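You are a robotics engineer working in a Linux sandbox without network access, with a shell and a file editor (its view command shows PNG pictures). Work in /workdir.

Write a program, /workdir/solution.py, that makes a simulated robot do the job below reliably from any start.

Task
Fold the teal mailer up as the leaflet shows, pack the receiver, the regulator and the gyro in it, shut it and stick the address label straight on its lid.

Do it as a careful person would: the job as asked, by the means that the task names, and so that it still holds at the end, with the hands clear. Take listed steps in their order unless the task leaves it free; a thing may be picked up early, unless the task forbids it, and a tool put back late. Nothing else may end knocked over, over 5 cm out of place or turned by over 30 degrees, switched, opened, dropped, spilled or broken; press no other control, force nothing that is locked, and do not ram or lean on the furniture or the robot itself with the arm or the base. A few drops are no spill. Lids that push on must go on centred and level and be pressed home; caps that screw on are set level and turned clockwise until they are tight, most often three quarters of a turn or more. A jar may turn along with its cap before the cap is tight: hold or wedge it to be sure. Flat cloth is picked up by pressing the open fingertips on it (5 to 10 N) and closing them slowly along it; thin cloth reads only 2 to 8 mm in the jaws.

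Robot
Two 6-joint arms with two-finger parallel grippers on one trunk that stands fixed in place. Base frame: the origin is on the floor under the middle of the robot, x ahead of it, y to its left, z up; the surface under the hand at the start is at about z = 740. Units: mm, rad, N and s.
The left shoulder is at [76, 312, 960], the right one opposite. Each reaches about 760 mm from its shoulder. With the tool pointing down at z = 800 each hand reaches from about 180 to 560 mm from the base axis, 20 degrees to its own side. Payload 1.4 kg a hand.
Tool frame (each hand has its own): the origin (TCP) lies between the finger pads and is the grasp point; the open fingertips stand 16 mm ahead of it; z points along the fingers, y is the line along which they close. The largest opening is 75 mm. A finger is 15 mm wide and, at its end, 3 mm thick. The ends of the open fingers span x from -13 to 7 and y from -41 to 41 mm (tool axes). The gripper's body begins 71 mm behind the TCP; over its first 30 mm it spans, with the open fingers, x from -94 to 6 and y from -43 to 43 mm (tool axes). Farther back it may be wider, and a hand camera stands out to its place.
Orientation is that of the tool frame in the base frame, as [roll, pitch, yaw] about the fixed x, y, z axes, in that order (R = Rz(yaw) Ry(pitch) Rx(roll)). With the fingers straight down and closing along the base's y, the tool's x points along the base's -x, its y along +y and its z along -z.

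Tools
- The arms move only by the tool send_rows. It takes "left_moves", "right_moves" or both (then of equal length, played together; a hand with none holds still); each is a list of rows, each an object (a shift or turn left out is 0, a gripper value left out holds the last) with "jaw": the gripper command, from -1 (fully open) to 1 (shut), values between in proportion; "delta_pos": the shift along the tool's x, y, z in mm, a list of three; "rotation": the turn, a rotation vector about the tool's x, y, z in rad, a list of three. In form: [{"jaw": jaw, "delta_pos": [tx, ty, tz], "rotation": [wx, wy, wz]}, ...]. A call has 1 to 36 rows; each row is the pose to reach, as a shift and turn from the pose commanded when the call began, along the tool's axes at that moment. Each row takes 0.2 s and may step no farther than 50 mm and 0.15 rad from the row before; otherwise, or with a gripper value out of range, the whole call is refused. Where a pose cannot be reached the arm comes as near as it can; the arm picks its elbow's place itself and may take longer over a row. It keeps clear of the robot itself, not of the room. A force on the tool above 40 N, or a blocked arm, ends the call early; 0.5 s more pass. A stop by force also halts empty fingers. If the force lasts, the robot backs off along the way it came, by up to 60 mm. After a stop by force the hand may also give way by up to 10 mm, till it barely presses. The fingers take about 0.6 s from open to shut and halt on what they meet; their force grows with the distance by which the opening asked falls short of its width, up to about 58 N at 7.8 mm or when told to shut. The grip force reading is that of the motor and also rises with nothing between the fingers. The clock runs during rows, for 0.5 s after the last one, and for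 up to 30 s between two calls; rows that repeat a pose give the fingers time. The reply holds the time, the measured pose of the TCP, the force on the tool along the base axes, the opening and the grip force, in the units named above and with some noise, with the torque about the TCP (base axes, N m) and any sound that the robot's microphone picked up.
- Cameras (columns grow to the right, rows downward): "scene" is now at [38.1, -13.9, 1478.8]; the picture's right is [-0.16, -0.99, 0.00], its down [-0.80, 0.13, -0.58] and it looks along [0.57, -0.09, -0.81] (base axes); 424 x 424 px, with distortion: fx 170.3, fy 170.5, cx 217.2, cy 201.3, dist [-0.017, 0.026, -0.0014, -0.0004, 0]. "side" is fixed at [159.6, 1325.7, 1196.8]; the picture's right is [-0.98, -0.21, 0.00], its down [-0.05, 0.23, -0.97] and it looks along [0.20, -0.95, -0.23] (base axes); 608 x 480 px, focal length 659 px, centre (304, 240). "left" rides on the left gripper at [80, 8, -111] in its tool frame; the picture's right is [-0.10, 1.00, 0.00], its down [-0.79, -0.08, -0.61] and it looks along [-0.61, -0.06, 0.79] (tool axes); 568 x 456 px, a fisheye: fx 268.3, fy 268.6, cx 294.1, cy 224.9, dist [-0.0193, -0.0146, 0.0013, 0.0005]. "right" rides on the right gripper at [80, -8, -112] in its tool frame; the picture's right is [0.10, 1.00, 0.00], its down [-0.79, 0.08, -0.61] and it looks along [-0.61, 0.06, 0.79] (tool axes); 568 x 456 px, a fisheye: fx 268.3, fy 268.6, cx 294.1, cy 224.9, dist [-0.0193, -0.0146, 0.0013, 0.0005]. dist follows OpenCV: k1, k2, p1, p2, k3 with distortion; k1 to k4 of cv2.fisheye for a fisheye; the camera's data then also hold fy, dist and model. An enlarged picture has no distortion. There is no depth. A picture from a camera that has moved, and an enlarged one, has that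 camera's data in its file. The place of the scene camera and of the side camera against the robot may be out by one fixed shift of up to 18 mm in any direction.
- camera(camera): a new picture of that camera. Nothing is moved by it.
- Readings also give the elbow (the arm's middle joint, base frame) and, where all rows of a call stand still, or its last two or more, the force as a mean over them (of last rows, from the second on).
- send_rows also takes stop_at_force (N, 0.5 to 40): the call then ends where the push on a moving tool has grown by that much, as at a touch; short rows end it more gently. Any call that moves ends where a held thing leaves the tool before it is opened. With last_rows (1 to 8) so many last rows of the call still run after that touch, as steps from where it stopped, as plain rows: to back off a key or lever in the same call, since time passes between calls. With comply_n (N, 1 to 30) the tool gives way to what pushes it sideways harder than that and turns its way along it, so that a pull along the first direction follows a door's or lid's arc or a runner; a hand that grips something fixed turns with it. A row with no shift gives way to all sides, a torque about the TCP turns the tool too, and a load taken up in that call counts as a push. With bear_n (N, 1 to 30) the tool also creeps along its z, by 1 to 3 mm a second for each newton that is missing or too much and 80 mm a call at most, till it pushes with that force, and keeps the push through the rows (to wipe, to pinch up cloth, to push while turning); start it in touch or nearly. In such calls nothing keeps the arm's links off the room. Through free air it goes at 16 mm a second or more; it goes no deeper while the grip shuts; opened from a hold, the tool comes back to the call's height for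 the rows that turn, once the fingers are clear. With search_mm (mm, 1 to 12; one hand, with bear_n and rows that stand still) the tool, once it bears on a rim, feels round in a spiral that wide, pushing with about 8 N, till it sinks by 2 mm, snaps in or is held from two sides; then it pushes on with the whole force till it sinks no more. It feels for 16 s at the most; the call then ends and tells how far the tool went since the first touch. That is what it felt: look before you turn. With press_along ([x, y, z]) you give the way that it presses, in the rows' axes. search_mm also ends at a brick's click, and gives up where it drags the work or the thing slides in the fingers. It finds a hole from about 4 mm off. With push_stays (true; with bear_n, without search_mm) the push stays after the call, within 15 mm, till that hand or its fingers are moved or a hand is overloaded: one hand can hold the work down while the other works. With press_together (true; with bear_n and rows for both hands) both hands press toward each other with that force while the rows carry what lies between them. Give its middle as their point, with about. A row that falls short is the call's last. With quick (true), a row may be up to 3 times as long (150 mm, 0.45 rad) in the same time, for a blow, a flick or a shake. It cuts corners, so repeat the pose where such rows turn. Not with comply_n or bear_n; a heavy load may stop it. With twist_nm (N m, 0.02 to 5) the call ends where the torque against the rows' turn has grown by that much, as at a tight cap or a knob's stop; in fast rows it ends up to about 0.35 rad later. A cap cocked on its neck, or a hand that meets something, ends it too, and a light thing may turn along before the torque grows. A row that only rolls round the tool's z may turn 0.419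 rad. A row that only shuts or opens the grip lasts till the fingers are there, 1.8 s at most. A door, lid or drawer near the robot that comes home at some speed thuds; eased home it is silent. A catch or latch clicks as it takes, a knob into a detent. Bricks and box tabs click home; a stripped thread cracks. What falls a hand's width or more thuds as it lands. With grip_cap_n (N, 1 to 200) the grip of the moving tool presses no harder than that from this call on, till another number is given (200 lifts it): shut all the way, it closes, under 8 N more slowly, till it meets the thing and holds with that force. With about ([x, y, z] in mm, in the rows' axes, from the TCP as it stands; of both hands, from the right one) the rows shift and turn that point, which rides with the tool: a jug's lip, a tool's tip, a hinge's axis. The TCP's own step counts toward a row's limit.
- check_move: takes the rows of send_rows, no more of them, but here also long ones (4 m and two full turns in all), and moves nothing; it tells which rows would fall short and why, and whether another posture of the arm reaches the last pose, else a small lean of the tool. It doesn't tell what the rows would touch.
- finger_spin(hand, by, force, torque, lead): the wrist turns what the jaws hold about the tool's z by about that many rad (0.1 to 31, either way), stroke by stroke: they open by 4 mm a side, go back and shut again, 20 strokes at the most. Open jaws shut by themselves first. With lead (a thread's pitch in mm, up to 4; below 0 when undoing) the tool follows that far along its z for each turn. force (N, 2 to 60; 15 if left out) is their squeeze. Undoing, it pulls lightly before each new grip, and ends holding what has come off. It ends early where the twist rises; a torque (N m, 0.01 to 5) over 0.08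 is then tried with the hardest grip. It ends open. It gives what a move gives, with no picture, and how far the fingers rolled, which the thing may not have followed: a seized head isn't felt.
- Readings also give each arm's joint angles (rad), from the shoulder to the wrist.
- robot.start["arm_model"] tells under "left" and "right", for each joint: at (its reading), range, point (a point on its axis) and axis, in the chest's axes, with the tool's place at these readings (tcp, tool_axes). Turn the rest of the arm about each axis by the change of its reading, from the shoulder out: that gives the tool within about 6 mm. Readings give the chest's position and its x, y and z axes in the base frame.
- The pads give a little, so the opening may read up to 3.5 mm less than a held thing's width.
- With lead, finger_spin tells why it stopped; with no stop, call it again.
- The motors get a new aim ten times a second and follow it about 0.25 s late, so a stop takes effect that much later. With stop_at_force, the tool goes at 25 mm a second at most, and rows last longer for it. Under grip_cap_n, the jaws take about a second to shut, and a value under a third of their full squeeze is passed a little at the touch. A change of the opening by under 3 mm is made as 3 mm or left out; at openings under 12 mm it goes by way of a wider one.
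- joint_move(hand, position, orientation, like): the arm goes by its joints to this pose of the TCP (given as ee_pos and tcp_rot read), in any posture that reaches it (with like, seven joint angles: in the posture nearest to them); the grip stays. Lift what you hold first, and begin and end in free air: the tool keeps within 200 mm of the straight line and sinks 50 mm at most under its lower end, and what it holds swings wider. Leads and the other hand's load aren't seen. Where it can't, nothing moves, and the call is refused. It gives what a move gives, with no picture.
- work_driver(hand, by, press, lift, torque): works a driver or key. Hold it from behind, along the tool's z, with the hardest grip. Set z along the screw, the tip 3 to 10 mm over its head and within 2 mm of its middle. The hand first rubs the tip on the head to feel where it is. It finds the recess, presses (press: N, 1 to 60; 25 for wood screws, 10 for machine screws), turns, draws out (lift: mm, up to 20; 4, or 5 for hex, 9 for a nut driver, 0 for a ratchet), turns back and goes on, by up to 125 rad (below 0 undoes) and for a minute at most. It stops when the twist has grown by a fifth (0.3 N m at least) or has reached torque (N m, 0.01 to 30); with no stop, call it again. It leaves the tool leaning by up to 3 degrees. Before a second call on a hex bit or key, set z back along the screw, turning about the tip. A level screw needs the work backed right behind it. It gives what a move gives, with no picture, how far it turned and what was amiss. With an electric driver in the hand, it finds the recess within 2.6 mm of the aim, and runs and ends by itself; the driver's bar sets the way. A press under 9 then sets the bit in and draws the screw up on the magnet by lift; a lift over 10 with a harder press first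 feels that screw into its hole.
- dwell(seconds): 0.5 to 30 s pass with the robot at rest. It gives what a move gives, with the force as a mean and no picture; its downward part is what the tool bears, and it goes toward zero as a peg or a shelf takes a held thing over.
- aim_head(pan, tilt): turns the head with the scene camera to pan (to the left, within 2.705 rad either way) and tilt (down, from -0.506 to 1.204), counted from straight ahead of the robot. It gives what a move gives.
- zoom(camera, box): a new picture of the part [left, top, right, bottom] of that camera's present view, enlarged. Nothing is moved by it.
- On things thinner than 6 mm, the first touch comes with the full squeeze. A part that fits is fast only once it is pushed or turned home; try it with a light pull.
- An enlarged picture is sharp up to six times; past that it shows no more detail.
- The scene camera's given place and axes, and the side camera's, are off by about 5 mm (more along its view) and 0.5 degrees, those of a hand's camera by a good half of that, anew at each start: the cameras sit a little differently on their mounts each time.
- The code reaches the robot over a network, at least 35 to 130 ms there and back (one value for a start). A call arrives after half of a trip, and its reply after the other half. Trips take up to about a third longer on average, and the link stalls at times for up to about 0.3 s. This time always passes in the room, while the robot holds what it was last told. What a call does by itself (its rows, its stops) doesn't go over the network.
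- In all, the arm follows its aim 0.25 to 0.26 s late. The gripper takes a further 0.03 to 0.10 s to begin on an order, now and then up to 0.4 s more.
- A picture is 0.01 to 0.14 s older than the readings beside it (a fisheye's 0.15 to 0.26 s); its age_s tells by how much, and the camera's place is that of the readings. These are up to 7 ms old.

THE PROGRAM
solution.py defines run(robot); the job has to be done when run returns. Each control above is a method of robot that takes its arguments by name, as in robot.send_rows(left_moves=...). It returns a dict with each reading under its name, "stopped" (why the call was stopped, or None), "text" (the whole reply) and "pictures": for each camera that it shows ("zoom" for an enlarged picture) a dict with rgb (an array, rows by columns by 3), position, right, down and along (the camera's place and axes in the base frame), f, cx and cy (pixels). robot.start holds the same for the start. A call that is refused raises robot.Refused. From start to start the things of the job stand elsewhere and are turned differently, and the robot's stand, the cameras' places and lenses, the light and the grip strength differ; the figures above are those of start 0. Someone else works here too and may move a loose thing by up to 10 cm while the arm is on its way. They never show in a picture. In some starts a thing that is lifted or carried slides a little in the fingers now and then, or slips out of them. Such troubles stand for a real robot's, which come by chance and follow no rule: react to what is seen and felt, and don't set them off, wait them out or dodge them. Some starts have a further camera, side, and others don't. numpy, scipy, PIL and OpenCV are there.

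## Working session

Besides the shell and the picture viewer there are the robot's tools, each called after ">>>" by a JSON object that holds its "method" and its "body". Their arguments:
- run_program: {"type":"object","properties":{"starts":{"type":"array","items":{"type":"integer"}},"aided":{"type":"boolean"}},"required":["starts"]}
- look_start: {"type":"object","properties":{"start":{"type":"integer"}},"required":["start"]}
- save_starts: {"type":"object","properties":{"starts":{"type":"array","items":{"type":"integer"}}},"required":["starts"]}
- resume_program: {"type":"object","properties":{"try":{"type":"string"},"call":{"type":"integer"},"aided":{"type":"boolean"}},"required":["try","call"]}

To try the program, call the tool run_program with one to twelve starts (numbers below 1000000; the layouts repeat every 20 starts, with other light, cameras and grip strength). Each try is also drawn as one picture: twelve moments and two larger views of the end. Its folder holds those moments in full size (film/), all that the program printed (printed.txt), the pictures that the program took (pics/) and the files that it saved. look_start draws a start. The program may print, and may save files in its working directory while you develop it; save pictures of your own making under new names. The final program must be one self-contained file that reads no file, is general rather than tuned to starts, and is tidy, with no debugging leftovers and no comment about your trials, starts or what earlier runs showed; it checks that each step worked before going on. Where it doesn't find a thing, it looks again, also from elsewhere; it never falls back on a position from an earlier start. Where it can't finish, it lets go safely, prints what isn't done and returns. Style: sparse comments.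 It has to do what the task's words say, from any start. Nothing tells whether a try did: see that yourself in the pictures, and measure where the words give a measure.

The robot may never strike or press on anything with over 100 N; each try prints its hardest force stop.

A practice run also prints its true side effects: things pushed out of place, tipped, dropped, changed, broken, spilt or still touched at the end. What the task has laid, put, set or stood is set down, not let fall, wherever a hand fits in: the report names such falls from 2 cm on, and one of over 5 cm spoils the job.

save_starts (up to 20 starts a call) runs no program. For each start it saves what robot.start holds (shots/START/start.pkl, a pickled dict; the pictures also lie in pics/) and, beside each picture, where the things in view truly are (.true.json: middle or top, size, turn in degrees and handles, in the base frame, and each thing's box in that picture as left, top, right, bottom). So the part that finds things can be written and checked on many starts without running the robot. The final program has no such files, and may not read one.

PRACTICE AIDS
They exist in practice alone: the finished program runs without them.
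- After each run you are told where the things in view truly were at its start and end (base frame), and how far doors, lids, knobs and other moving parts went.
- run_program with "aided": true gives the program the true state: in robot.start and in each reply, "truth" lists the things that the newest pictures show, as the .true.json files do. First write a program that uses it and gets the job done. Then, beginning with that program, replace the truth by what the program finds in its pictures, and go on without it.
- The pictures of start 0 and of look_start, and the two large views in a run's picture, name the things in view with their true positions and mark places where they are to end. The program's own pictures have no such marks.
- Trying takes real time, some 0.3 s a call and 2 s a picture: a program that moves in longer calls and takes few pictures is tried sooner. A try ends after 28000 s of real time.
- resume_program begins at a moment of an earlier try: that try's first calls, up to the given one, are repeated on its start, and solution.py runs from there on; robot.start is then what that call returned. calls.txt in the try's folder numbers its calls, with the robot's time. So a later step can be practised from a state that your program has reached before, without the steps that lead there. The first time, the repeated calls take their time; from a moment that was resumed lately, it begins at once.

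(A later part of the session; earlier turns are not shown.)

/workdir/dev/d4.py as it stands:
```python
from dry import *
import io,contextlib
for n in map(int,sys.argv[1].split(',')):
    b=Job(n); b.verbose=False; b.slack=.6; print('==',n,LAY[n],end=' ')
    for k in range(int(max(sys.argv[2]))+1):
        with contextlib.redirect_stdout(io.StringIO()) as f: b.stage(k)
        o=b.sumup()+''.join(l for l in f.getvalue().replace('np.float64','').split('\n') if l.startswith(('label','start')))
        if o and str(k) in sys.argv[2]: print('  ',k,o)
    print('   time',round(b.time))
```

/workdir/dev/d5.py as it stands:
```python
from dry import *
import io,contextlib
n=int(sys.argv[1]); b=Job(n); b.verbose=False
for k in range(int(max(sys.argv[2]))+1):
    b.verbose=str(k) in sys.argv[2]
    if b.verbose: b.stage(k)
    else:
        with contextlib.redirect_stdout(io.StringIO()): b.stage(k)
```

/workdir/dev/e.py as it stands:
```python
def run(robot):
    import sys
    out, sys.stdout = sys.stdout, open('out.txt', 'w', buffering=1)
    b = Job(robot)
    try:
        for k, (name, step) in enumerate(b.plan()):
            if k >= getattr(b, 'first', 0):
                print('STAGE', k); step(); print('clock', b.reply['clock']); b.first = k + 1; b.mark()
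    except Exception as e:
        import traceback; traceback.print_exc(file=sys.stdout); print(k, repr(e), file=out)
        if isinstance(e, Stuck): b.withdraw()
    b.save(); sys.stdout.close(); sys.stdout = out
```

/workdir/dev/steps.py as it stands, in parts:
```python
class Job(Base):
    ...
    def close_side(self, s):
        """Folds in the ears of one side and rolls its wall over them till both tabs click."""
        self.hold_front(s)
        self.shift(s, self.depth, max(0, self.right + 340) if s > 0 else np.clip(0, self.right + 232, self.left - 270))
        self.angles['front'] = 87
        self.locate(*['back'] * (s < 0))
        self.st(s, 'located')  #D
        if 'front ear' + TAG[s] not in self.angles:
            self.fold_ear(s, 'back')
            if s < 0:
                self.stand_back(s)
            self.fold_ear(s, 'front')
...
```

```bash
cd /workdir; cat dev/dry.py | cut -c1-260; python3 dev/d5.py 5 4 2>&1 | cut -c1-200 | head -50
```

```text
"""dry run: steps against a fake robot; prints the tightest clearances of each call"""
import sys; sys.path.insert(0,'/workdir/dev')
exec(open('/workdir/dev/geo.py').read())
from lay import truth
exec(open('/workdir/dev/sight.py').read()+open('/workdir/dev/poses.py').read()+open('/workdir/dev/eyes.py').read())
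LAST={}
_fold=fold
def fold(angles):
    LAST.update(angles); return _fold(angles)
class W(tuple): pass
_S={}
def cloud(A):
    k=tuple(sorted((n,round(float(v))) for n,v in A.items()))
    if k not in _S:
        if 'flat' not in _S: _S['flat']=sheet({},5)
        F=_fold(A); P={n:v@F[n][0].T+F[n][1] for n,v in _S['flat'].items()}
        Q=np.vstack(list(P.values()))
        if 'tip' in A: c=V(0,-FRONT,0); Q=np.vstack([v if n.startswith('front') else (v-c)@rx(np.radians(A['tip'])).T+c for n,v in P.items()])
        _S[k]=(cKDTree(Q),np.concatenate([[n]*len(v) for n,v in P.items()]))
    return _S[k]
WALL=[-705,-605,-655,-605,-755,-755,-655,-655,-655,-555,-705,-605,-655,-605,-705,-605,-755,-705,-655,-605]
def things(n):
    T=truth(n); P=np.array([T[k]['centre'] for k in ('receiver','regulator','gyro')]); d=np.linalg.svd(P[:,:2]-P[:,:2].mean(0))[2][0]; l=T['address label']; L=rz(np.radians(l['yaw']))
    B={'tray':(V(*P.mean(0)[:2],746),rz(np.arctan2(d[1],d[0])),V(125,70,6)),'feeder':(V(*l['centre'][:2],777.5)+L@V(0,48,0),L,V(60,59,37.5)),'label':(V(*l['centre']),L,V(42,35,1)),
       'wall':(V(400,WALL[n]-100,1000),np.eye(3),V(900,100,900)),'leaflet':(V(LAY[n][0]+[365,366,295,335,333,295,358,322,335,365,338,330,320,312,322,327,335,375,345,318][n],LAY[n][1]-20,740)+ry(np.radians(35))@V(0,0,150),ry(np.radians(35)),V(2,250,150))}
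    for k in ('receiver','regulator','gyro','sunscreen'):
        if k in T: B[k]=(V(*T[k]['centre']),rz(np.radians(T[k]['yaw'])),V(*T[k]['size'])/2)
    return B
def apart(P,B): return np.linalg.norm(np.maximum(np.abs((P-B[0])@B[1])-B[2],0),axis=1).min()
class Base(Eyes):
    verbose=True; slack=.6; picking=False
    def __init__(s,n):
        L=LAY[n]; s.B=things(n); s.truth=truth(n); s.angles={}; s.worst={}
        s.arm={h:Arm(h) for h in HANDS}; s.O,s.M=frame(*L); s.A={}; s.w={h:75 for h in HANDS}; s.time=0; s.rows=[]; s.draw=[]; s.wa={}; s.clicks=2; s.carrier=None; s.grasps=set()
        for h,a in s.arm.items():
            a.q=a.goal=a.drive=a.ik(V(315,-250*a.sign,957),ori((0,0,-1),(-1,0,0)))[0]; a.sent=a.read=a.fk(a.q)
    def pose(s,h): return s.aim(h)
    reply={'stopped':None}
    def locate(s,*a): return 0
    def see(s,*a): pass
    def lab(s,*a): pass
    def settle(s,*a): pass
    def pinches(s,*a): return True
    def hand_view(s,*a): pass
    def calibrate(s): return True
    def scene_view(s,*a): pass
    def survey(s):
        s.edge=min(P[...,0].min() for P in mailer(s.O,s.M,{})); g=np.stack(np.meshgrid(np.arange(s.edge+10,800,5),np.arange(-520,520,5),740.),-1).reshape(-1,3); ok=g[:,0]>s.B['leaflet'][0][0]-86
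        for k,B in s.B.items():
            if k not in('leaflet','wall'): ok|=(np.abs((g-B[0])@B[1])[:,:2]<B[2][:2]).all(1)
        s.taken=g[ok]
    def st(s,*a,**k): pass
    def mark(s): pass
    def lk(s,*a): pass
    def width(s,h): return s.w[h]
    def call(s,name,**k): s.time+=k.get('seconds',0)+.2
    def move(s,paths,*a,**k):
        n=max(len(w) for w in paths.values()); s.ways=None
        for i in range(n):
            s.wa=s.was[i] if getattr(s,'was',None) and i<len(s.was) else s.wa
            Motion.move(s,{h:[w[min(i,len(w)-1)]] for h,w in paths.items()},*a,**k)
        s.was=None; s.time+=.7; s.report(); return True
    def travel(s,*a,**k): Motion.travel(s,*a,**k); s.time+=.7; s.report(); return True
    def play(s,steps,**k):
        n=len(next(iter(steps.values()))); s.time+=.2*n
        for i in range(n):
            D={}
            for h,seq in steps.items():
                a=s.arm[h]; q,jaw,F=seq[i]; a.q=a.goal=q; a.push=F
                if jaw is not None: s.w[h]=(1-jaw)*37.5
            if i==n-1 or i%3==2: s.look_over(list(steps),i==n-1)
        return True
    def look_over(s,hs,end):
        T,names=cloud({**s.A,**s.wa}); H={}; R=s.rows
        for h,a in s.arm.items():
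            P=parts(a,a.q,s.w[h]); H[h]={n:(v-s.O)@s.M for n,v in P.items()}
            if h in hs:
                m=np.minimum(a.q-a.LOW,a.HIGH-a.q); R.append((h[0]+' m',np.degrees(m.min()),f'j{m.argmin()+1}')); R.append((h[0]+' elbow',np.degrees(a.q[2]-a.LOW[2]),''))
                d=a.q+a.give(a.q,a.push)
                R.append((h[0]+' plank',min(plank(np.vstack(list(x.values()))) for x in (P,parts(a,d,s.w[h]))),''))
                Q=np.vstack(list(P.values())); R+=[(h[0]+' obst '+k,apart(v,B),n) for k,B in s.B.items() if apart(Q[::20],B)<70 for n,v in P.items() if not(n=='finger' and (k=='label' or k=='tray' and s.picking))]
            for n,v in H[h].items():
                if s.O[2]>750: continue
                if not end and s.wa: continue
                d,i=T.query(v,distance_upper_bound=14)
                for nm in set(names[i[d<14]]):
                    if n!='finger' or FINGERS: R.append((f'{h[0]} {n}:{nm}',d[d<14][names[i[d<14]]==nm].min()-1.5,''))
                R.append((f'{h[0]} {n}:table',v[:,2].min()+(15 if n=='finger' else 0),'') ) if n!='finger' or (h in hs and a.push[2]>-1) else None
        Q=T.data[::7]@s.M.T+s.O; R+=[('card '+k,apart(Q,B),'') for k,B in s.B.items() if s.O[2]<750]
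        C={h:np.vstack(list(parts(a,a.q+a.give(a.q,a.push),s.w[h]).values())) for h,a in s.arm.items()}; R.append(('cgap',cKDTree(C['left'][::2]).query(C['right'][::2],distance_upper_bound=60)[0].min(),''))
        Ql=np.vstack(list(H['left'].values()))[::2]; R.append(('gap',cKDTree(Ql).query(np.vstack(list(H['right'].values()))[::2],distance_upper_bound=60)[0].min(),'')); s.H=H
    def report(s):
        f=sys._getframe(2)
        while f.f_code.co_name in ('go','fly','press','both'): f=f.f_back
        B={}
        for k,v,t in s.rows:
            if k not in B or v<B[k][0]: B[k]=(v,t)
        lim=lambda k: 18 if k.endswith(' m') else 40 if 'elbow' in k else 30 if 'plank' in k else 40 if k=='cgap' else 20 if k=='gap' or 'table' in k or 'obst' in k else 2 if 'finger' in k or 'card' in k else 9
        o=' '.join(f'{k}={v:.0f}{t}' for k,(v,t) in B.items() if v<lim(k))
        for k,(v,t) in B.items():
            if v<lim(k)*s.slack and 'finger' not in k and v<s.worst.get(k,(999,))[0]: s.worst[k]=(v,t,f'{f.f_code.co_name}:{f.f_lineno}')
        if o and s.verbose: print(f'  {f.f_code.co_name}:{f.f_lineno}',o)
        s.rows=[]
    def sumup(s): o=' '.join(f'{k}={v:.0f}{t}@{w}' for k,(v,t,w) in s.worst.items()); s.worst={}; return o
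    def pic(s,tag=''):
        ims=[]; T,_=cloud({**s.A,**s.wa})
        for A in (V([1,0,0],[0,-1,0],[0,0,1]),V([1,0,0],[0,0,-1],[0,-1,0]),V([0,1,0],[0,0,-1],[1,0,0])):
            im=np.full((330,420,3),255,np.uint8); L=[(T.data,(150,150,0))]+[(v,{'finger':(0,0,200),'cam':(0,160,0)}.get(n,(60,60,60) if k=='right' else (160,100,100))) for k in s.H for n,v in s.H[k].items() if n!='fore']
            Q=np.vstack([v@A.T for v,c in L]); C=np.vstack([np.tile(c,(len(v),1)) for v,c in L]); o=Q[:,2].argsort(); u=(Q[o,:2]*.85+[210,165 if A[2,2] else 310]).astype(int); ok=(u>=0).all(1)&(u<[420,330]).all(1)
            im[u[ok,1],u[ok,0]]=C[o][ok]; cv2.putText(im,tag,(3,12),0,.4,(0,0,0)); ims.append(im)
        s.draw.append(np.hstack(ims))
FINGERS='-f' in sys.argv
exec(compile(open('/workdir/dev/steps.py').read(),'steps.py','exec'))
_at=at
def at(*a,**k):
    w=W(_at(*a,**k)); w.A=dict(LAST); return w
_go=Job.go
def go(s,sd,work=None,hold=None,**k):
    ws=work if isinstance(work,list) else [work]; s.was=[]; cur=s.wa
    for w in ws:
        A=getattr(w,'A',None)
        if A: cur={(n.replace('+','-') if sd<0 else n):v for n,v in A.items()}
        s.was.append(cur)
    LAST.clear(); return _go(s,sd,work,hold,**k)
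Job.go=go
_grip=Job.grip
def grip(s,back,front=0,*a,**k):
    w=_grip(s,back,front,*a,**k); w.A['tip']=front; LAST['tip']=front; return w
Job.grip=grip
def done(b,**A): b.A.update({k.replace('_',' ').replace('P','+').replace('N','-'):v for k,v in A.items()}); b.wa={}; LAST.clear()

def spot(s,cam,colour,shape,centre,*a,**k):
    n={'green':'receiver','blue':'regulator','yellow':'gyro','white':'address label'}[colour]; t=s.truth[n]
    if colour=='white' and a[0]==8: return None
    if colour=='white' and a[0]==20: return centre,s.M
    if colour=='white' and a[0]==60: s.nl=getattr(s,'nl',0)+1; return (centre,s.M) if s.nl>1 else None
    return V(*t['centre'][:2],centre[2]),rz(np.radians(t['yaw']))
Job.spot=spot
_put=Job.put; _pick=Job.pick
def pick(s,name,*a):
    s.B.pop(name); s.picking=True; s.width=lambda h:PARTS[name][1][1]; r=_pick(s,name,*a); s.picking=False; del s.width; return r
def put(s,name,*a):
    s.width=lambda h:PARTS[name][1][1]; _put(s,name,*a); del s.width; s.truth[name]['centre']=s.O
Job.put=put; Job.pick=pick
def after(name,f):
    old=getattr(Job,name)
    def g(s,*a,**k):
        LAST.clear(); r=old(s,*a,**k); s.A.update(f(s,*a) or {}); s.wa={}; LAST.clear(); return r
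    setattr(Job,name,g)
_cb=Job.press
def press(s,*a,**k):
    for w in k.get('work') if isinstance(k.get('work'),list) else []: w.A={}
    return _cb(s,*a,**k)
Job.press=press
after('choose_start',lambda s:{})
after('break_front',lambda s,sd:{'front':26,'back':45,'wing'+TAG[sd]:0})
after('crease_front',lambda s,*a:{'front':85}); after('crease_back',lambda s,*a:{'back':86})
after('fold_ear',lambda s,sd,w:{w+' ear'+TAG[sd]:86})
after('roll_side',lambda s,sd:WALLS[sd]); after('twist_wing',lambda s,sd:{'wing'+TAG[sd]:67}); after('squeeze_wing',lambda s,sd:{'wing'+TAG[sd]:98})
after('fold_tuck',lambda s,sd:{'tuck':52}); after('flatten_tuck',lambda s,sd:{'tuck':65,'lid':0}); after('shut_lid',lambda s,sd:{'tuck':90,'lid':90,'back':90}); after('label_grasp',lambda *a:{})
def seat(s,sd,old=Job.seat):
    s.clicks=0; old(s,sd); s.clicks=2; return True
Job.seat=seat
Job.stage=lambda s,k:s.plan()[k][1]()
def lid_angle(s):
    s.fly(1,at(*BESIDE,SHUT)); return s.A.get('lid',0)
Job.lid_angle=lid_angle
Job.check=lambda s:s.park()
_w=Job.squeeze_wing
def squeeze_wing(s,sd):
    s.width=lambda h:7; _w(s,sd); del s.width
Job.squeeze_wing=squeeze_wing
Job.T={}
  fold_ear:289 r m=14j4 r elbow=29
  raise_side:306 r finger:table=19
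  raise_side:307 r finger:table=19
  raise_side:309 r finger:table=20
```

```bash
cd /workdir; time ./d4 4
```

```text
== 0 (334, -87, -80)    time 340
== 1 (237, 4, -77)    4 r obst feeder=8body@raise_side:306
== 2 (294, -36, -70)    4 r plank=13@seat:368 r obst feeder=5body@raise_side:306
== 3 (259, 39, -109)    4 r obst feeder=11body@raise_side:306
== 4 (258, -112, -104)    4 r plank=13@seat:368
== 5 (399, -82, -75)    time 351
== 6 (279, -43, -100)    4 r obst feeder=2body@raise_side:306
== 7 (263, -44, -102)    4 r plank=8@seat:368 r obst feeder=3body@raise_side:306
== 8 (263, 9, -109)    time 341
== 9 (394, 142, -101)    4 r obst feeder=0body@raise_side:306
== 10 (356, -23, -76)    time 350
== 11 (333, 47, -114)    4 r obst feeder=1body@raise_side:306
== 12 (411, -11, -71)    time 352
== 13 (349, -32, -84)    4 r obst feeder=6body@raise_side:306
== 14 (374, -110, -62)    time 341
== 15 (257, -3, -98)    4 r plank=10@seat:368 r obst feeder=5body@raise_side:306
== 16 (277, -100, -113)    time 343
== 17 (348, -40, -73)    time 353
== 18 (311, -14, -72)    4 r obst feeder=0body@raise_side:306
== 19 (281, 49, -76)    4 r obst feeder=0body@raise_side:306
real	3m45.161s
user	7m21.512s
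sys	0m0.357s
```

```bash
cd /workdir; sed -i 's/max(0, self.right + 340) if s > 0/max(0, self.right + 360) if s > 0/' dev/steps.py; (python3 dev/d4.py 9,11,18,19 4 > /tmp/o1 & python3 dev/d4.py 7,15,2,6 4 > /tmp/o2; wait; cat /tmp/o1 /tmp/o2) | grep -v '^   time' | cut -c1-260; cat dev/t25.py; cd dev; python3 t25.py 5,14,0,1
```

```text
== 9 (394, 142, -101)    time 354
== 11 (333, 47, -114)    time 341
== 18 (311, -14, -72)    time 342
== 19 (281, 49, -76)    time 341
== 7 (263, -44, -102)    4 r plank=9@seat:368
== 15 (257, -3, -98)    4 r plank=11@seat:368
== 2 (294, -36, -70)    4 r plank=14@seat:368
== 6 (279, -43, -100)    time 341
from dry import *
WALL=[-705,-605,-655,-605,-755,-755,-655,-655,-655,-555,-705,-605,-655,-605,-705,-605,-755,-705,-655,-605]
for n in map(int,sys.argv[1].split(',')):
    b=Job(n); l=b.truth['address label']; b.O,b.M=V(370,0,740),SQUARE
    print('==',n,l['centre'][:2],l['yaw'],'wall',l['centre'][1]-WALL[n]); b.label_grasp(V(*l['centre']),rz(np.radians(l['yaw'])))
== 5 [391.0, -485.0] -70.0 wall 270.0
label (np.float64(8.90121145482451), 1, 20, (50, 30), (25, 25))
== 14 [410.0, -433.0] -81.0 wall 272.0
label (np.float64(6.906333766519598), 1, 20, (26, 30), (25, 25))
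== 0 [354.0, -434.0] -109.0 wall 271.0
label (np.float64(3.781259600096614), -1, 50, (10, 10), (25, 30))
== 1 [278.0, -338.0] -98.0 wall 267.0
label (np.float64(4.0558394953129895), -1, 90, (18, 10), (5, 20))
```

```bash
cd /workdir; ./mk dev/e.py; cp dev/steps.py dev/steps_112.py
```

```text
(no output)
```

>>> {"method": "run_program", "body": {"starts": [40,41,43,44,46,47,49,52,53,54,55,56], "aided": true}}

```text
start 40: the program ran to its end; ended at 780 s after 353 calls; force stops 0; side effects: none; picture: runs/112_start40/film.png
truly, at the start (base frame, mm): teal mailer middle [334.0, -87.0, 741.0], turned -80.0 degrees; receiver middle [533.0, 291.0, 752.0], turned 17.0 degrees; teal mailer inside top [338.0, -87.0, 743.0], turned -80.0 degrees; regulator middle [559.0, 221.0, 753.0], turned 24.0 degrees; gyro middle [507.0, 362.0, 752.0], turned 26.0 degrees; address label middle [354.0, -434.0, 815.0], turned -109.0 degrees; sunscreen middle [315.0, 535.0, 781.0], turned -100.0 degrees; teal mailer front wall middle [248.0, -103.0, 741.0], turned to -0.0 degrees (shut 90.0, open 0.0); teal mailer back wall middle [421.0, -72.0, 741.0], turned to -0.0 degrees (shut 90.0, open 0.0); teal mailer right outer wall middle [357.0, -210.0, 741.0], turned to -0.0 degrees (shut 90.0, open 0.0); teal mailer left outer wall middle [312.0, 36.0, 741.0], turned to -0.0 degrees (shut 90.0, open 0.0); stopwatch middle [314.0, 616.0, 748.0], turned -75.0 degrees; teal mailer right front ear middle [270.0, -216.0, 741.0], turned to -0.0 degrees (shut 90.0, open 0.0); teal mailer left front ear middle [228.0, 10.0, 741.0], turned to -0.0 degrees (shut 90.0, open 0.0); teal mailer right back ear middle [440.0, -185.0, 741.0], turned to 0.0 degrees (shut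 90.0, open 0.0); teal mailer left back ear middle [399.0, 41.0, 741.0], turned to 0.0 degrees (shut 90.0, open 0.0)
truly, at the end (base frame, mm): teal mailer middle [377.0, -5.0, 741.0], turned -86.0 degrees; receiver middle [376.0, -4.0, 751.0], turned 6.0 degrees; teal mailer inside top [381.0, -4.0, 743.0], turned -86.0 degrees; regulator middle [364.0, 47.0, 752.0], turned 6.0 degrees; gyro middle [371.0, -54.0, 751.0], turned 4.0 degrees; address label middle [384.0, -4.0, 804.0], turned -86.0 degrees; label feeder middle [399.0, -451.0, 777.0], turned -109.0 degrees; sunscreen middle [315.0, 535.0, 781.0], turned -100.0 degrees; stopwatch middle [314.0, 616.0, 748.0], turned -75.0 degrees; field tray middle [445.0, 580.0, 755.0], turned 0.0 degrees; teal mailer right wall top middle [384.0, -94.0, 804.0], turned to 91.9 degrees (shut 90.0, open 0.0); teal mailer right front ear middle [352.0, -97.0, 772.0], turned to 89.5 degrees (shut 90.0, open 0.0); teal mailer left wall top middle [370.0, 85.0, 804.0], turned to 92.8 degrees (shut 90.0, open 0.0); teal mailer right outer wall middle [384.0, -98.0, 773.0], turned to 89.6 degrees (shut 90.0, open 0.0); teal mailer left front ear middle [338.0, 83.0, 772.0], turned to 90.0 degrees (shut 90.0, open 0.0); teal mailer right inner wall middle [383.0, -91.0, 773.0], turned to 87.5 degrees (shut 90.0, open 0.0)
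truly, parts that move: teal mailer front wall turns from 90 (shut) to 0 (open) degrees: -0 at the start, -0 to 137.1 on the way, 89.4 at the end; teal mailer back wall turns from 90 (shut) to 0 (open) degrees: -0 at the start, -0 to 149.5 on the way, 90.9 at the end; teal mailer right outer wall turns from 90 (shut) to 0 (open) degrees: -0 at the start, -0 to 90.7 on the way, 89.6 at the end; teal mailer left outer wall turns from 90 (shut) to 0 (open) degrees: -0 at the start, -0.2 to 90.7 on the way, 89.6 at the end; teal mailer right front ear turns from 90 (shut) to 0 (open) degrees: -0 at the start, -4.6 to 170.6 on the way, 89.5 at the end; teal mailer left front ear turns from 90 (shut) to 0 (open) degrees: -0 at the start, -4.6 to 170.5 on the way, 90 at the end; teal mailer right back ear turns from 90 (shut) to 0 (open) degrees: 0 at the start, -32.3 to 171.8 on the way, 89.5 at the end; teal mailer left back ear turns from 90 (shut) to 0 (open) degrees: 0 at the start, -13.8 to 146.6 on the way, 89.5 at the end

start 41: the program ran to its end; ended at 819 s after 372 calls; force stops 0; side effects: none; picture: runs/112_start41/film.png
truly, at the start (base frame, mm): teal mailer middle [237.0, 4.0, 741.0], turned -77.0 degrees; receiver middle [443.0, 393.0, 752.0], turned 61.0 degrees; teal mailer inside top [241.0, 5.0, 743.0], turned -77.0 degrees; regulator middle [510.0, 360.0, 753.0], turned 68.0 degrees; gyro middle [376.0, 426.0, 752.0], turned 70.0 degrees; address label middle [278.0, -338.0, 815.0], turned -98.0 degrees; teal mailer back wall middle [323.0, 23.0, 741.0], turned to -0.0 degrees (shut 90.0, open 0.0); teal mailer right back ear middle [346.0, -89.0, 741.0], turned to 0.0 degrees (shut 90.0, open 0.0); teal mailer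 right outer wall middle [264.0, -118.0, 741.0], turned to -0.0 degrees (shut 90.0, open 0.0); teal mailer front wall middle [151.0, -15.0, 741.0], turned to -0.0 degrees (shut 90.0, open 0.0); spares tray middle [443.0, 393.0, 746.0], turned 64.0 degrees; teal mailer right wall top middle [271.0, -152.0, 741.0], turned to 0.0 degrees (shut 90.0, open 0.0); teal mailer lid middle [407.0, 42.0, 741.0], turned to -0.0 degrees (shut 90.0, open 0.0); teal mailer left back ear middle [296.0, 135.0, 741.0], turned to 0.0 degrees (shut 90.0, open 0.0); teal mailer left outer wall middle [209.0, 126.0, 741.0], turned to -0.0 degrees (shut 90.0, open 0.0); teal mailer right front ear middle [177.0, -127.0, 741.0], turned to -0.0 degrees (shut 90.0, open 0.0)
truly, at the end (base frame, mm): teal mailer middle [384.0, 2.0, 741.0], turned -87.0 degrees; receiver middle [377.0, 2.0, 751.0], turned 1.0 degrees; teal mailer inside top [388.0, 2.0, 743.0], turned -87.0 degrees; regulator middle [377.0, 52.0, 752.0], turned 3.0 degrees; gyro middle [375.0, -47.0, 751.0], turned 0.0 degrees; address label middle [381.0, -1.0, 804.0], turned -89.0 degrees; label feeder middle [325.0, -346.0, 777.0], turned -98.0 degrees; spares tray middle [442.0, 394.0, 746.0], turned 64.0 degrees; sunscreen middle [215.0, 635.0, 781.0], turned -100.0 degrees; teal mailer left wall top middle [380.0, 92.0, 804.0], turned to 92.8 degrees (shut 90.0, open 0.0); teal mailer right wall top middle [388.0, -88.0, 804.0], turned to 91.3 degrees (shut 90.0, open 0.0); field tray middle [345.0, 680.0, 755.0], turned 0.0 degrees; teal mailer right front ear middle [356.0, -90.0, 772.0], turned to 89.5 degrees (shut 90.0, open 0.0); teal mailer left front ear middle [348.0, 90.0, 772.0], turned to 89.7 degrees (shut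 90.0, open 0.0); teal mailer left outer wall middle [380.0, 95.0, 773.0], turned to 89.6 degrees (shut 90.0, open 0.0); stopwatch middle [214.0, 716.0, 748.0], turned -75.0 degrees
truly, parts that move: teal mailer back wall turns from 90 (shut) to 0 (open) degrees: -0 at the start, -0 to 147.3 on the way, 91 at the end; teal mailer right back ear turns from 90 (shut) to 0 (open) degrees: 0 at the start, -25.6 to 170.6 on the way, 89.5 at the end; teal mailer right outer wall turns from 90 (shut) to 0 (open) degrees: -0 at the start, -0 to 90.6 on the way, 89.6 at the end; teal mailer front wall turns from 90 (shut) to 0 (open) degrees: -0 at the start, -0 to 136.9 on the way, 89.4 at the end; teal mailer right wall top turns from 90 (shut) to 0 (open) degrees: 0 at the start, 0 to 98.2 on the way, 91.3 at the end; teal mailer lid turns from 90 (shut) to 0 (open) degrees: -0 at the start, -10.4 to 91.5 on the way, 91.4 at the end; teal mailer left back ear turns from 90 (shut) to 0 (open) degrees: 0 at the start, -9.8 to 149.5 on the way, 89.5 at the end; teal mailer left outer wall turns from 90 (shut) to 0 (open) degrees: -0 at the start, -0.2 to 90.7 on the way, 89.6 at the end

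start 43: the program ran to its end; ended at 770 s after 352 calls; force stops 0; side effects: none; picture: runs/112_start43/film.png
truly, at the start (base frame, mm): teal mailer middle [259.0, 39.0, 741.0], turned -109.0 degrees; receiver middle [484.0, 353.0, 752.0], turned 71.0 degrees; teal mailer inside top [263.0, 38.0, 743.0], turned -109.0 degrees; regulator middle [556.0, 332.0, 753.0], turned 78.0 degrees; gyro middle [412.0, 373.0, 752.0], turned 80.0 degrees; address label middle [272.0, -309.0, 815.0], turned -116.0 degrees; teal mailer right outer wall middle [218.0, -79.0, 741.0], turned to -0.0 degrees (shut 90.0, open 0.0); teal mailer back wall middle [343.0, 10.0, 741.0], turned to -0.0 degrees (shut 90.0, open 0.0); teal mailer right back ear middle [304.0, -98.0, 741.0], turned to 0.0 degrees (shut 90.0, open 0.0); teal mailer right wall top middle [207.0, -112.0, 741.0], turned to 0.0 degrees (shut 90.0, open 0.0); sunscreen middle [215.0, 635.0, 781.0], turned -100.0 degrees; teal mailer front wall middle [177.0, 68.0, 741.0], turned to 0.0 degrees (shut 90.0, open 0.0); teal mailer right front ear middle [140.0, -41.0, 741.0], turned to -0.0 degrees (shut 90.0, open 0.0); teal mailer right inner wall middle [196.0, -144.0, 741.0], turned to 0.0 degrees (shut 90.0, open 0.0); teal mailer lid middle [424.0, -18.0, 741.0], turned to -0.0 degrees (shut 90.0, open 0.0); teal mailer right lid wing middle [390.0, -118.0, 741.0], turned to 0.0 degrees (shut 90.0, open 0.0)
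truly, at the end (base frame, mm): teal mailer middle [364.0, 22.0, 741.0], turned -89.0 degrees; receiver middle [360.0, 19.0, 751.0], turned -1.0 degrees; teal mailer inside top [368.0, 22.0, 743.0], turned -89.0 degrees; regulator middle [359.0, 72.0, 752.0], turned 3.0 degrees; gyro middle [353.0, -41.0, 751.0], turned 0.0 degrees; address label middle [358.0, 19.0, 804.0], turned -90.0 degrees; label feeder middle [315.0, -330.0, 777.0], turned -116.0 degrees; sunscreen middle [215.0, 635.0, 781.0], turned -100.0 degrees; spares tray middle [484.0, 354.0, 746.0], turned 74.0 degrees; teal mailer left wall top middle [362.0, 112.0, 804.0], turned to 92.9 degrees (shut 90.0, open 0.0); teal mailer left front ear middle [330.0, 111.0, 772.0], turned to 89.9 degrees (shut 90.0, open 0.0); teal mailer left outer wall middle [361.0, 116.0, 773.0], turned to 89.6 degrees (shut 90.0, open 0.0); teal mailer left inner wall middle [362.0, 108.0, 773.0], turned to 86.5 degrees (shut 90.0, open 0.0); teal mailer left lid wing middle [363.0, 103.0, 779.0], turned to 92.4 degrees (shut 90.0, open 0.0); field tray middle [345.0, 680.0, 755.0], turned 0.0 degrees; teal mailer left back ear middle [392.0, 113.0, 771.0], turned to 89.5 degrees (shut 90.0, open 0.0)
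truly, parts that move: teal mailer right outer wall turns from 90 (shut) to 0 (open) degrees: -0 at the start, -0 to 90.6 on the way, 89.6 at the end; teal mailer back wall turns from 90 (shut) to 0 (open) degrees: -0 at the start, -0.1 to 148.7 on the way, 91 at the end; teal mailer right back ear turns from 90 (shut) to 0 (open) degrees: 0 at the start, -29.2 to 172 on the way, 89.5 at the end; teal mailer right wall top turns from 90 (shut) to 0 (open) degrees: 0 at the start, 0 to 98.6 on the way, 91.7 at the end; teal mailer front wall turns from 90 (shut) to 0 (open) degrees: 0 at the start, 0 to 136.4 on the way, 89.4 at the end; teal mailer right front ear turns from 90 (shut) to 0 (open) degrees: -0 at the start, -3.5 to 169.6 on the way, 89.5 at the end; teal mailer right inner wall turns from 90 (shut) to 0 (open) degrees: 0 at the start, 0 to 107.2 on the way, 87.6 at the end; teal mailer lid turns from 90 (shut) to 0 (open) degrees: -0 at the start, -11.4 to 91.4 on the way, 91.4 at the end

start 44: the program ran to its end; ended at 755 s after 350 calls; force stops 0; side effects: none; picture: runs/112_start44/film.png
truly, at the start (base frame, mm): teal mailer middle [258.0, -112.0, 741.0], turned -104.0 degrees; receiver middle [343.0, 270.0, 752.0], turned -10.0 degrees; teal mailer inside top [262.0, -113.0, 743.0], turned -104.0 degrees; regulator middle [335.0, 195.0, 753.0], turned -3.0 degrees; gyro middle [351.0, 345.0, 752.0], turned -1.0 degrees; address label middle [328.0, -466.0, 815.0], turned -94.0 degrees; teal mailer left inner wall middle [306.0, 76.0, 741.0], turned to 0.0 degrees (shut 90.0, open 0.0); teal mailer left wall top middle [297.0, 43.0, 741.0], turned to 0.0 degrees (shut 90.0, open 0.0); teal mailer left outer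 wall middle [289.0, 9.0, 741.0], turned to -0.0 degrees (shut 90.0, open 0.0); teal mailer back wall middle [343.0, -134.0, 741.0], turned to -0.0 degrees (shut 90.0, open 0.0); spares tray middle [343.0, 270.0, 746.0], turned -7.0 degrees; teal mailer left front ear middle [202.0, 20.0, 741.0], turned to -0.0 degrees (shut 90.0, open 0.0); teal mailer left back ear middle [370.0, -22.0, 741.0], turned to 0.0 degrees (shut 90.0, open 0.0); teal mailer right back ear middle [314.0, -245.0, 741.0], turned to 0.0 degrees (shut 90.0, open 0.0); teal mailer lid middle [427.0, -155.0, 741.0], turned to -0.0 degrees (shut 90.0, open 0.0); teal mailer right outer wall middle [227.0, -234.0, 741.0], turned to -0.0 degrees (shut 90.0, open 0.0)
truly, at the end (base frame, mm): teal mailer middle [366.0, -7.0, 741.0], turned -89.0 degrees; receiver middle [359.0, -5.0, 751.0], turned 1.0 degrees; teal mailer inside top [370.0, -7.0, 743.0], turned -89.0 degrees; regulator middle [361.0, 42.0, 752.0], turned -1.0 degrees; gyro middle [357.0, -54.0, 751.0], turned 0.0 degrees; address label middle [368.0, -10.0, 804.0], turned -86.0 degrees; sunscreen middle [215.0, 485.0, 781.0], turned -100.0 degrees; label feeder middle [375.0, -470.0, 777.0], turned -94.0 degrees; stopwatch middle [214.0, 566.0, 748.0], turned -75.0 degrees; field tray middle [345.0, 530.0, 755.0], turned 0.0 degrees; spares tray middle [345.0, 270.0, 746.0], turned -6.0 degrees; teal mailer right wall top middle [367.0, -98.0, 804.0], turned to 92.4 degrees (shut 90.0, open 0.0); teal mailer left wall top middle [365.0, 83.0, 804.0], turned to 92.9 degrees (shut 90.0, open 0.0); teal mailer right outer wall middle [367.0, -101.0, 773.0], turned to 89.6 degrees (shut 90.0, open 0.0); teal mailer right inner wall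 middle [367.0, -94.0, 773.0], turned to 87.0 degrees (shut 90.0, open 0.0); teal mailer left front ear middle [333.0, 82.0, 772.0], turned to 89.9 degrees (shut 90.0, open 0.0)
truly, parts that move: teal mailer left inner wall turns from 90 (shut) to 0 (open) degrees: 0 at the start, 0 to 107.9 on the way, 86.5 at the end; teal mailer left wall top turns from 90 (shut) to 0 (open) degrees: 0 at the start, -0.3 to 98.2 on the way, 92.9 at the end; teal mailer left outer wall turns from 90 (shut) to 0 (open) degrees: -0 at the start, -0.3 to 90.6 on the way, 89.6 at the end; teal mailer back wall turns from 90 (shut) to 0 (open) degrees: -0 at the start, -0 to 148.8 on the way, 91.1 at the end; teal mailer left front ear turns from 90 (shut) to 0 (open) degrees: -0 at the start, -3.3 to 169.7 on the way, 89.9 at the end; teal mailer left back ear turns from 90 (shut) to 0 (open) degrees: 0 at the start, -12.1 to 147.2 on the way, 89.5 at the end; teal mailer right back ear turns from 90 (shut) to 0 (open) degrees: 0 at the start, -29.4 to 162.3 on the way, 89.5 at the end; teal mailer lid turns from 90 (shut) to 0 (open) degrees: -0 at the start, -11.7 to 91.3 on the way, 91.3 at the end

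start 46: the program ran to its end; ended at 785 s after 368 calls; force stops 0; side effects: none; picture: runs/112_start46/film.png
truly, at the start (base frame, mm): teal mailer middle [279.0, -43.0, 741.0], turned -100.0 degrees; receiver middle [565.0, 332.0, 752.0], turned 102.0 degrees; teal mailer inside top [282.0, -44.0, 743.0], turned -100.0 degrees; regulator middle [637.0, 352.0, 753.0], turned 109.0 degrees; gyro middle [493.0, 312.0, 752.0], turned 111.0 degrees; address label middle [318.0, -404.0, 815.0], turned -58.0 degrees; sunscreen middle [265.0, 585.0, 781.0], turned -100.0 degrees; stopwatch middle [264.0, 666.0, 748.0], turned -75.0 degrees; teal mailer right outer wall middle [256.0, -166.0, 741.0], turned to -0.0 degrees (shut 90.0, open 0.0); field tray middle [395.0, 630.0, 755.0], turned 0.0 degrees; teal mailer front wall middle [192.0, -27.0, 741.0], turned to -0.0 degrees (shut 90.0, open 0.0); teal mailer right front ear middle [172.0, -140.0, 741.0], turned to -0.0 degrees (shut 90.0, open 0.0); teal mailer right wall top middle [250.0, -200.0, 741.0], turned to 0.0 degrees (shut 90.0, open 0.0); teal mailer back wall middle [365.0, -59.0, 741.0], turned to -0.0 degrees (shut 90.0, open 0.0); teal mailer right back ear middle [343.0, -172.0, 741.0], turned to 0.0 degrees (shut 90.0, open 0.0); teal mailer right inner wall middle [243.0, -234.0, 741.0], turned to 0.0 degrees (shut 90.0, open 0.0)
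truly, at the end (base frame, mm): teal mailer middle [374.0, -8.0, 741.0], turned -92.0 degrees; receiver middle [368.0, -5.0, 751.0], turned 178.0 degrees; teal mailer inside top [378.0, -8.0, 743.0], turned -92.0 degrees; regulator middle [372.0, 42.0, 752.0], turned 178.0 degrees; gyro middle [367.0, -52.0, 751.0], turned 178.0 degrees; address label middle [371.0, -9.0, 804.0], turned -93.0 degrees; label feeder middle [358.0, -378.0, 777.0], turned -58.0 degrees; sunscreen middle [265.0, 585.0, 781.0], turned -100.0 degrees; stopwatch middle [264.0, 666.0, 748.0], turned -75.0 degrees; field tray middle [395.0, 630.0, 755.0], turned 0.0 degrees; teal mailer right wall top middle [371.0, -98.0, 804.0], turned to 92.2 degrees (shut 90.0, open 0.0); teal mailer right front ear middle [339.0, -97.0, 772.0], turned to 89.5 degrees (shut 90.0, open 0.0); teal mailer right outer wall middle [371.0, -101.0, 773.0], turned to 89.6 degrees (shut 90.0, open 0.0); teal mailer left wall top middle [377.0, 82.0, 804.0], turned to 92.8 degrees (shut 90.0, open 0.0); teal mailer right inner wall middle [371.0, -94.0, 773.0], turned to 87.2 degrees (shut 90.0, open 0.0); teal mailer left front ear middle [345.0, 83.0, 772.0], turned to 89.7 degrees (shut 90.0, open 0.0)
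truly, parts that move: teal mailer right outer wall turns from 90 (shut) to 0 (open) degrees: -0 at the start, -0 to 90.6 on the way, 89.6 at the end; teal mailer front wall turns from 90 (shut) to 0 (open) degrees: -0 at the start, -0 to 136.5 on the way, 89.4 at the end; teal mailer right front ear turns from 90 (shut) to 0 (open) degrees: -0 at the start, -3.6 to 170.7 on the way, 89.5 at the end; teal mailer right wall top turns from 90 (shut) to 0 (open) degrees: 0 at the start, 0 to 98.7 on the way, 92.2 at the end; teal mailer back wall turns from 90 (shut) to 0 (open) degrees: -0 at the start, -0 to 147.4 on the way, 91 at the end; teal mailer right back ear turns from 90 (shut) to 0 (open) degrees: 0 at the start, -25.9 to 172 on the way, 89.5 at the end; teal mailer right inner wall turns from 90 (shut) to 0 (open) degrees: 0 at the start, -0.1 to 106.8 on the way, 87.2 at the end; teal mailer left inner wall turns from 90 (shut) to 0 (open) degrees: 0 at the start, 0 to 106.7 on the way, 86.6 at the end

start 47: the program ran to its end; ended at 783 s after 354 calls; force stops 0; side effects: none; picture: runs/112_start47/film.png
truly, at the start (base frame, mm): teal mailer middle [263.0, -44.0, 741.0], turned -102.0 degrees; receiver middle [308.0, 342.0, 752.0], turned -145.0 degrees; teal mailer inside top [267.0, -45.0, 743.0], turned -102.0 degrees; regulator middle [262.0, 402.0, 753.0], turned -138.0 degrees; gyro middle [353.0, 283.0, 752.0], turned -136.0 degrees; address label middle [251.0, -363.0, 815.0], turned -91.0 degrees; label feeder middle [299.0, -363.0, 777.0], turned -91.0 degrees; teal mailer left inner wall middle [305.0, 146.0, 741.0], turned to 0.0 degrees (shut 90.0, open 0.0); teal mailer left wall top middle [298.0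, 112.0, 741.0], turned to 0.0 degrees (shut 90.0, open 0.0); spares tray middle [308.0, 342.0, 746.0], turned -142.0 degrees; teal mailer left outer wall middle [290.0, 78.0, 741.0], turned to -0.0 degrees (shut 90.0, open 0.0); teal mailer left back ear middle [373.0, 50.0, 741.0], turned to 0.0 degrees (shut 90.0, open 0.0); teal mailer left front ear middle [203.0, 87.0, 741.0], turned to -0.0 degrees (shut 90.0, open 0.0); teal mailer right inner wall middle [221.0, -233.0, 741.0], turned to 0.0 degrees (shut 90.0, open 0.0); teal mailer right wall top middle [229.0, -200.0, 741.0], turned to 0.0 degrees (shut 90.0, open 0.0); teal mailer right back ear middle [323.0, -175.0, 741.0], turned to 0.0 degrees (shut 90.0, open 0.0)
truly, at the end (base frame, mm): teal mailer middle [384.0, -14.0, 741.0], turned -89.0 degrees; receiver middle [379.0, -13.0, 751.0], turned -179.0 degrees; teal mailer inside top [388.0, -14.0, 743.0], turned -89.0 degrees; regulator middle [373.0, 32.0, 752.0], turned 180.0 degrees; gyro middle [377.0, -63.0, 751.0], turned 179.0 degrees; address label middle [387.0, -15.0, 804.0], turned -88.0 degrees; label feeder middle [299.0, -364.0, 777.0], turned -90.0 degrees; spares tray middle [308.0, 344.0, 746.0], turned -142.0 degrees; sunscreen middle [215.0, 585.0, 781.0], turned -100.0 degrees; field tray middle [345.0, 630.0, 755.0], turned 0.0 degrees; stopwatch middle [214.0, 666.0, 748.0], turned -75.0 degrees; teal mailer right wall top middle [386.0, -104.0, 804.0], turned to 92.1 degrees (shut 90.0, open 0.0); teal mailer right front ear middle [354.0, -104.0, 772.0], turned to 89.5 degrees (shut 90.0, open 0.0); teal mailer left wall top middle [382.0, 76.0, 804.0], turned to 92.9 degrees (shut 90.0, open 0.0); teal mailer right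 outer wall middle [386.0, -107.0, 773.0], turned to 89.6 degrees (shut 90.0, open 0.0); teal mailer left front ear middle [351.0, 76.0, 772.0], turned to 89.9 degrees (shut 90.0, open 0.0)
truly, parts that move: teal mailer left inner wall turns from 90 (shut) to 0 (open) degrees: 0 at the start, 0 to 107.2 on the way, 86.4 at the end; teal mailer left wall top turns from 90 (shut) to 0 (open) degrees: 0 at the start, -0.3 to 98.1 on the way, 92.9 at the end; teal mailer left outer wall turns from 90 (shut) to 0 (open) degrees: -0 at the start, -0.2 to 90.6 on the way, 89.6 at the end; teal mailer left back ear turns from 90 (shut) to 0 (open) degrees: 0 at the start, -12.9 to 160.5 on the way, 89.8 at the end; teal mailer left front ear turns from 90 (shut) to 0 (open) degrees: -0 at the start, -4.5 to 164.6 on the way, 89.9 at the end; teal mailer right inner wall turns from 90 (shut) to 0 (open) degrees: 0 at the start, 0 to 105.2 on the way, 87.2 at the end; teal mailer right wall top turns from 90 (shut) to 0 (open) degrees: 0 at the start, 0 to 98.5 on the way, 92.1 at the end; teal mailer right back ear turns from 90 (shut) to 0 (open) degrees: 0 at the start, -30 to 172 on the way, 89.5 at the end

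start 49: the program ran to its end; ended at 770 s after 360 calls; force stops 0; side effects: none; picture: runs/112_start49/film.png
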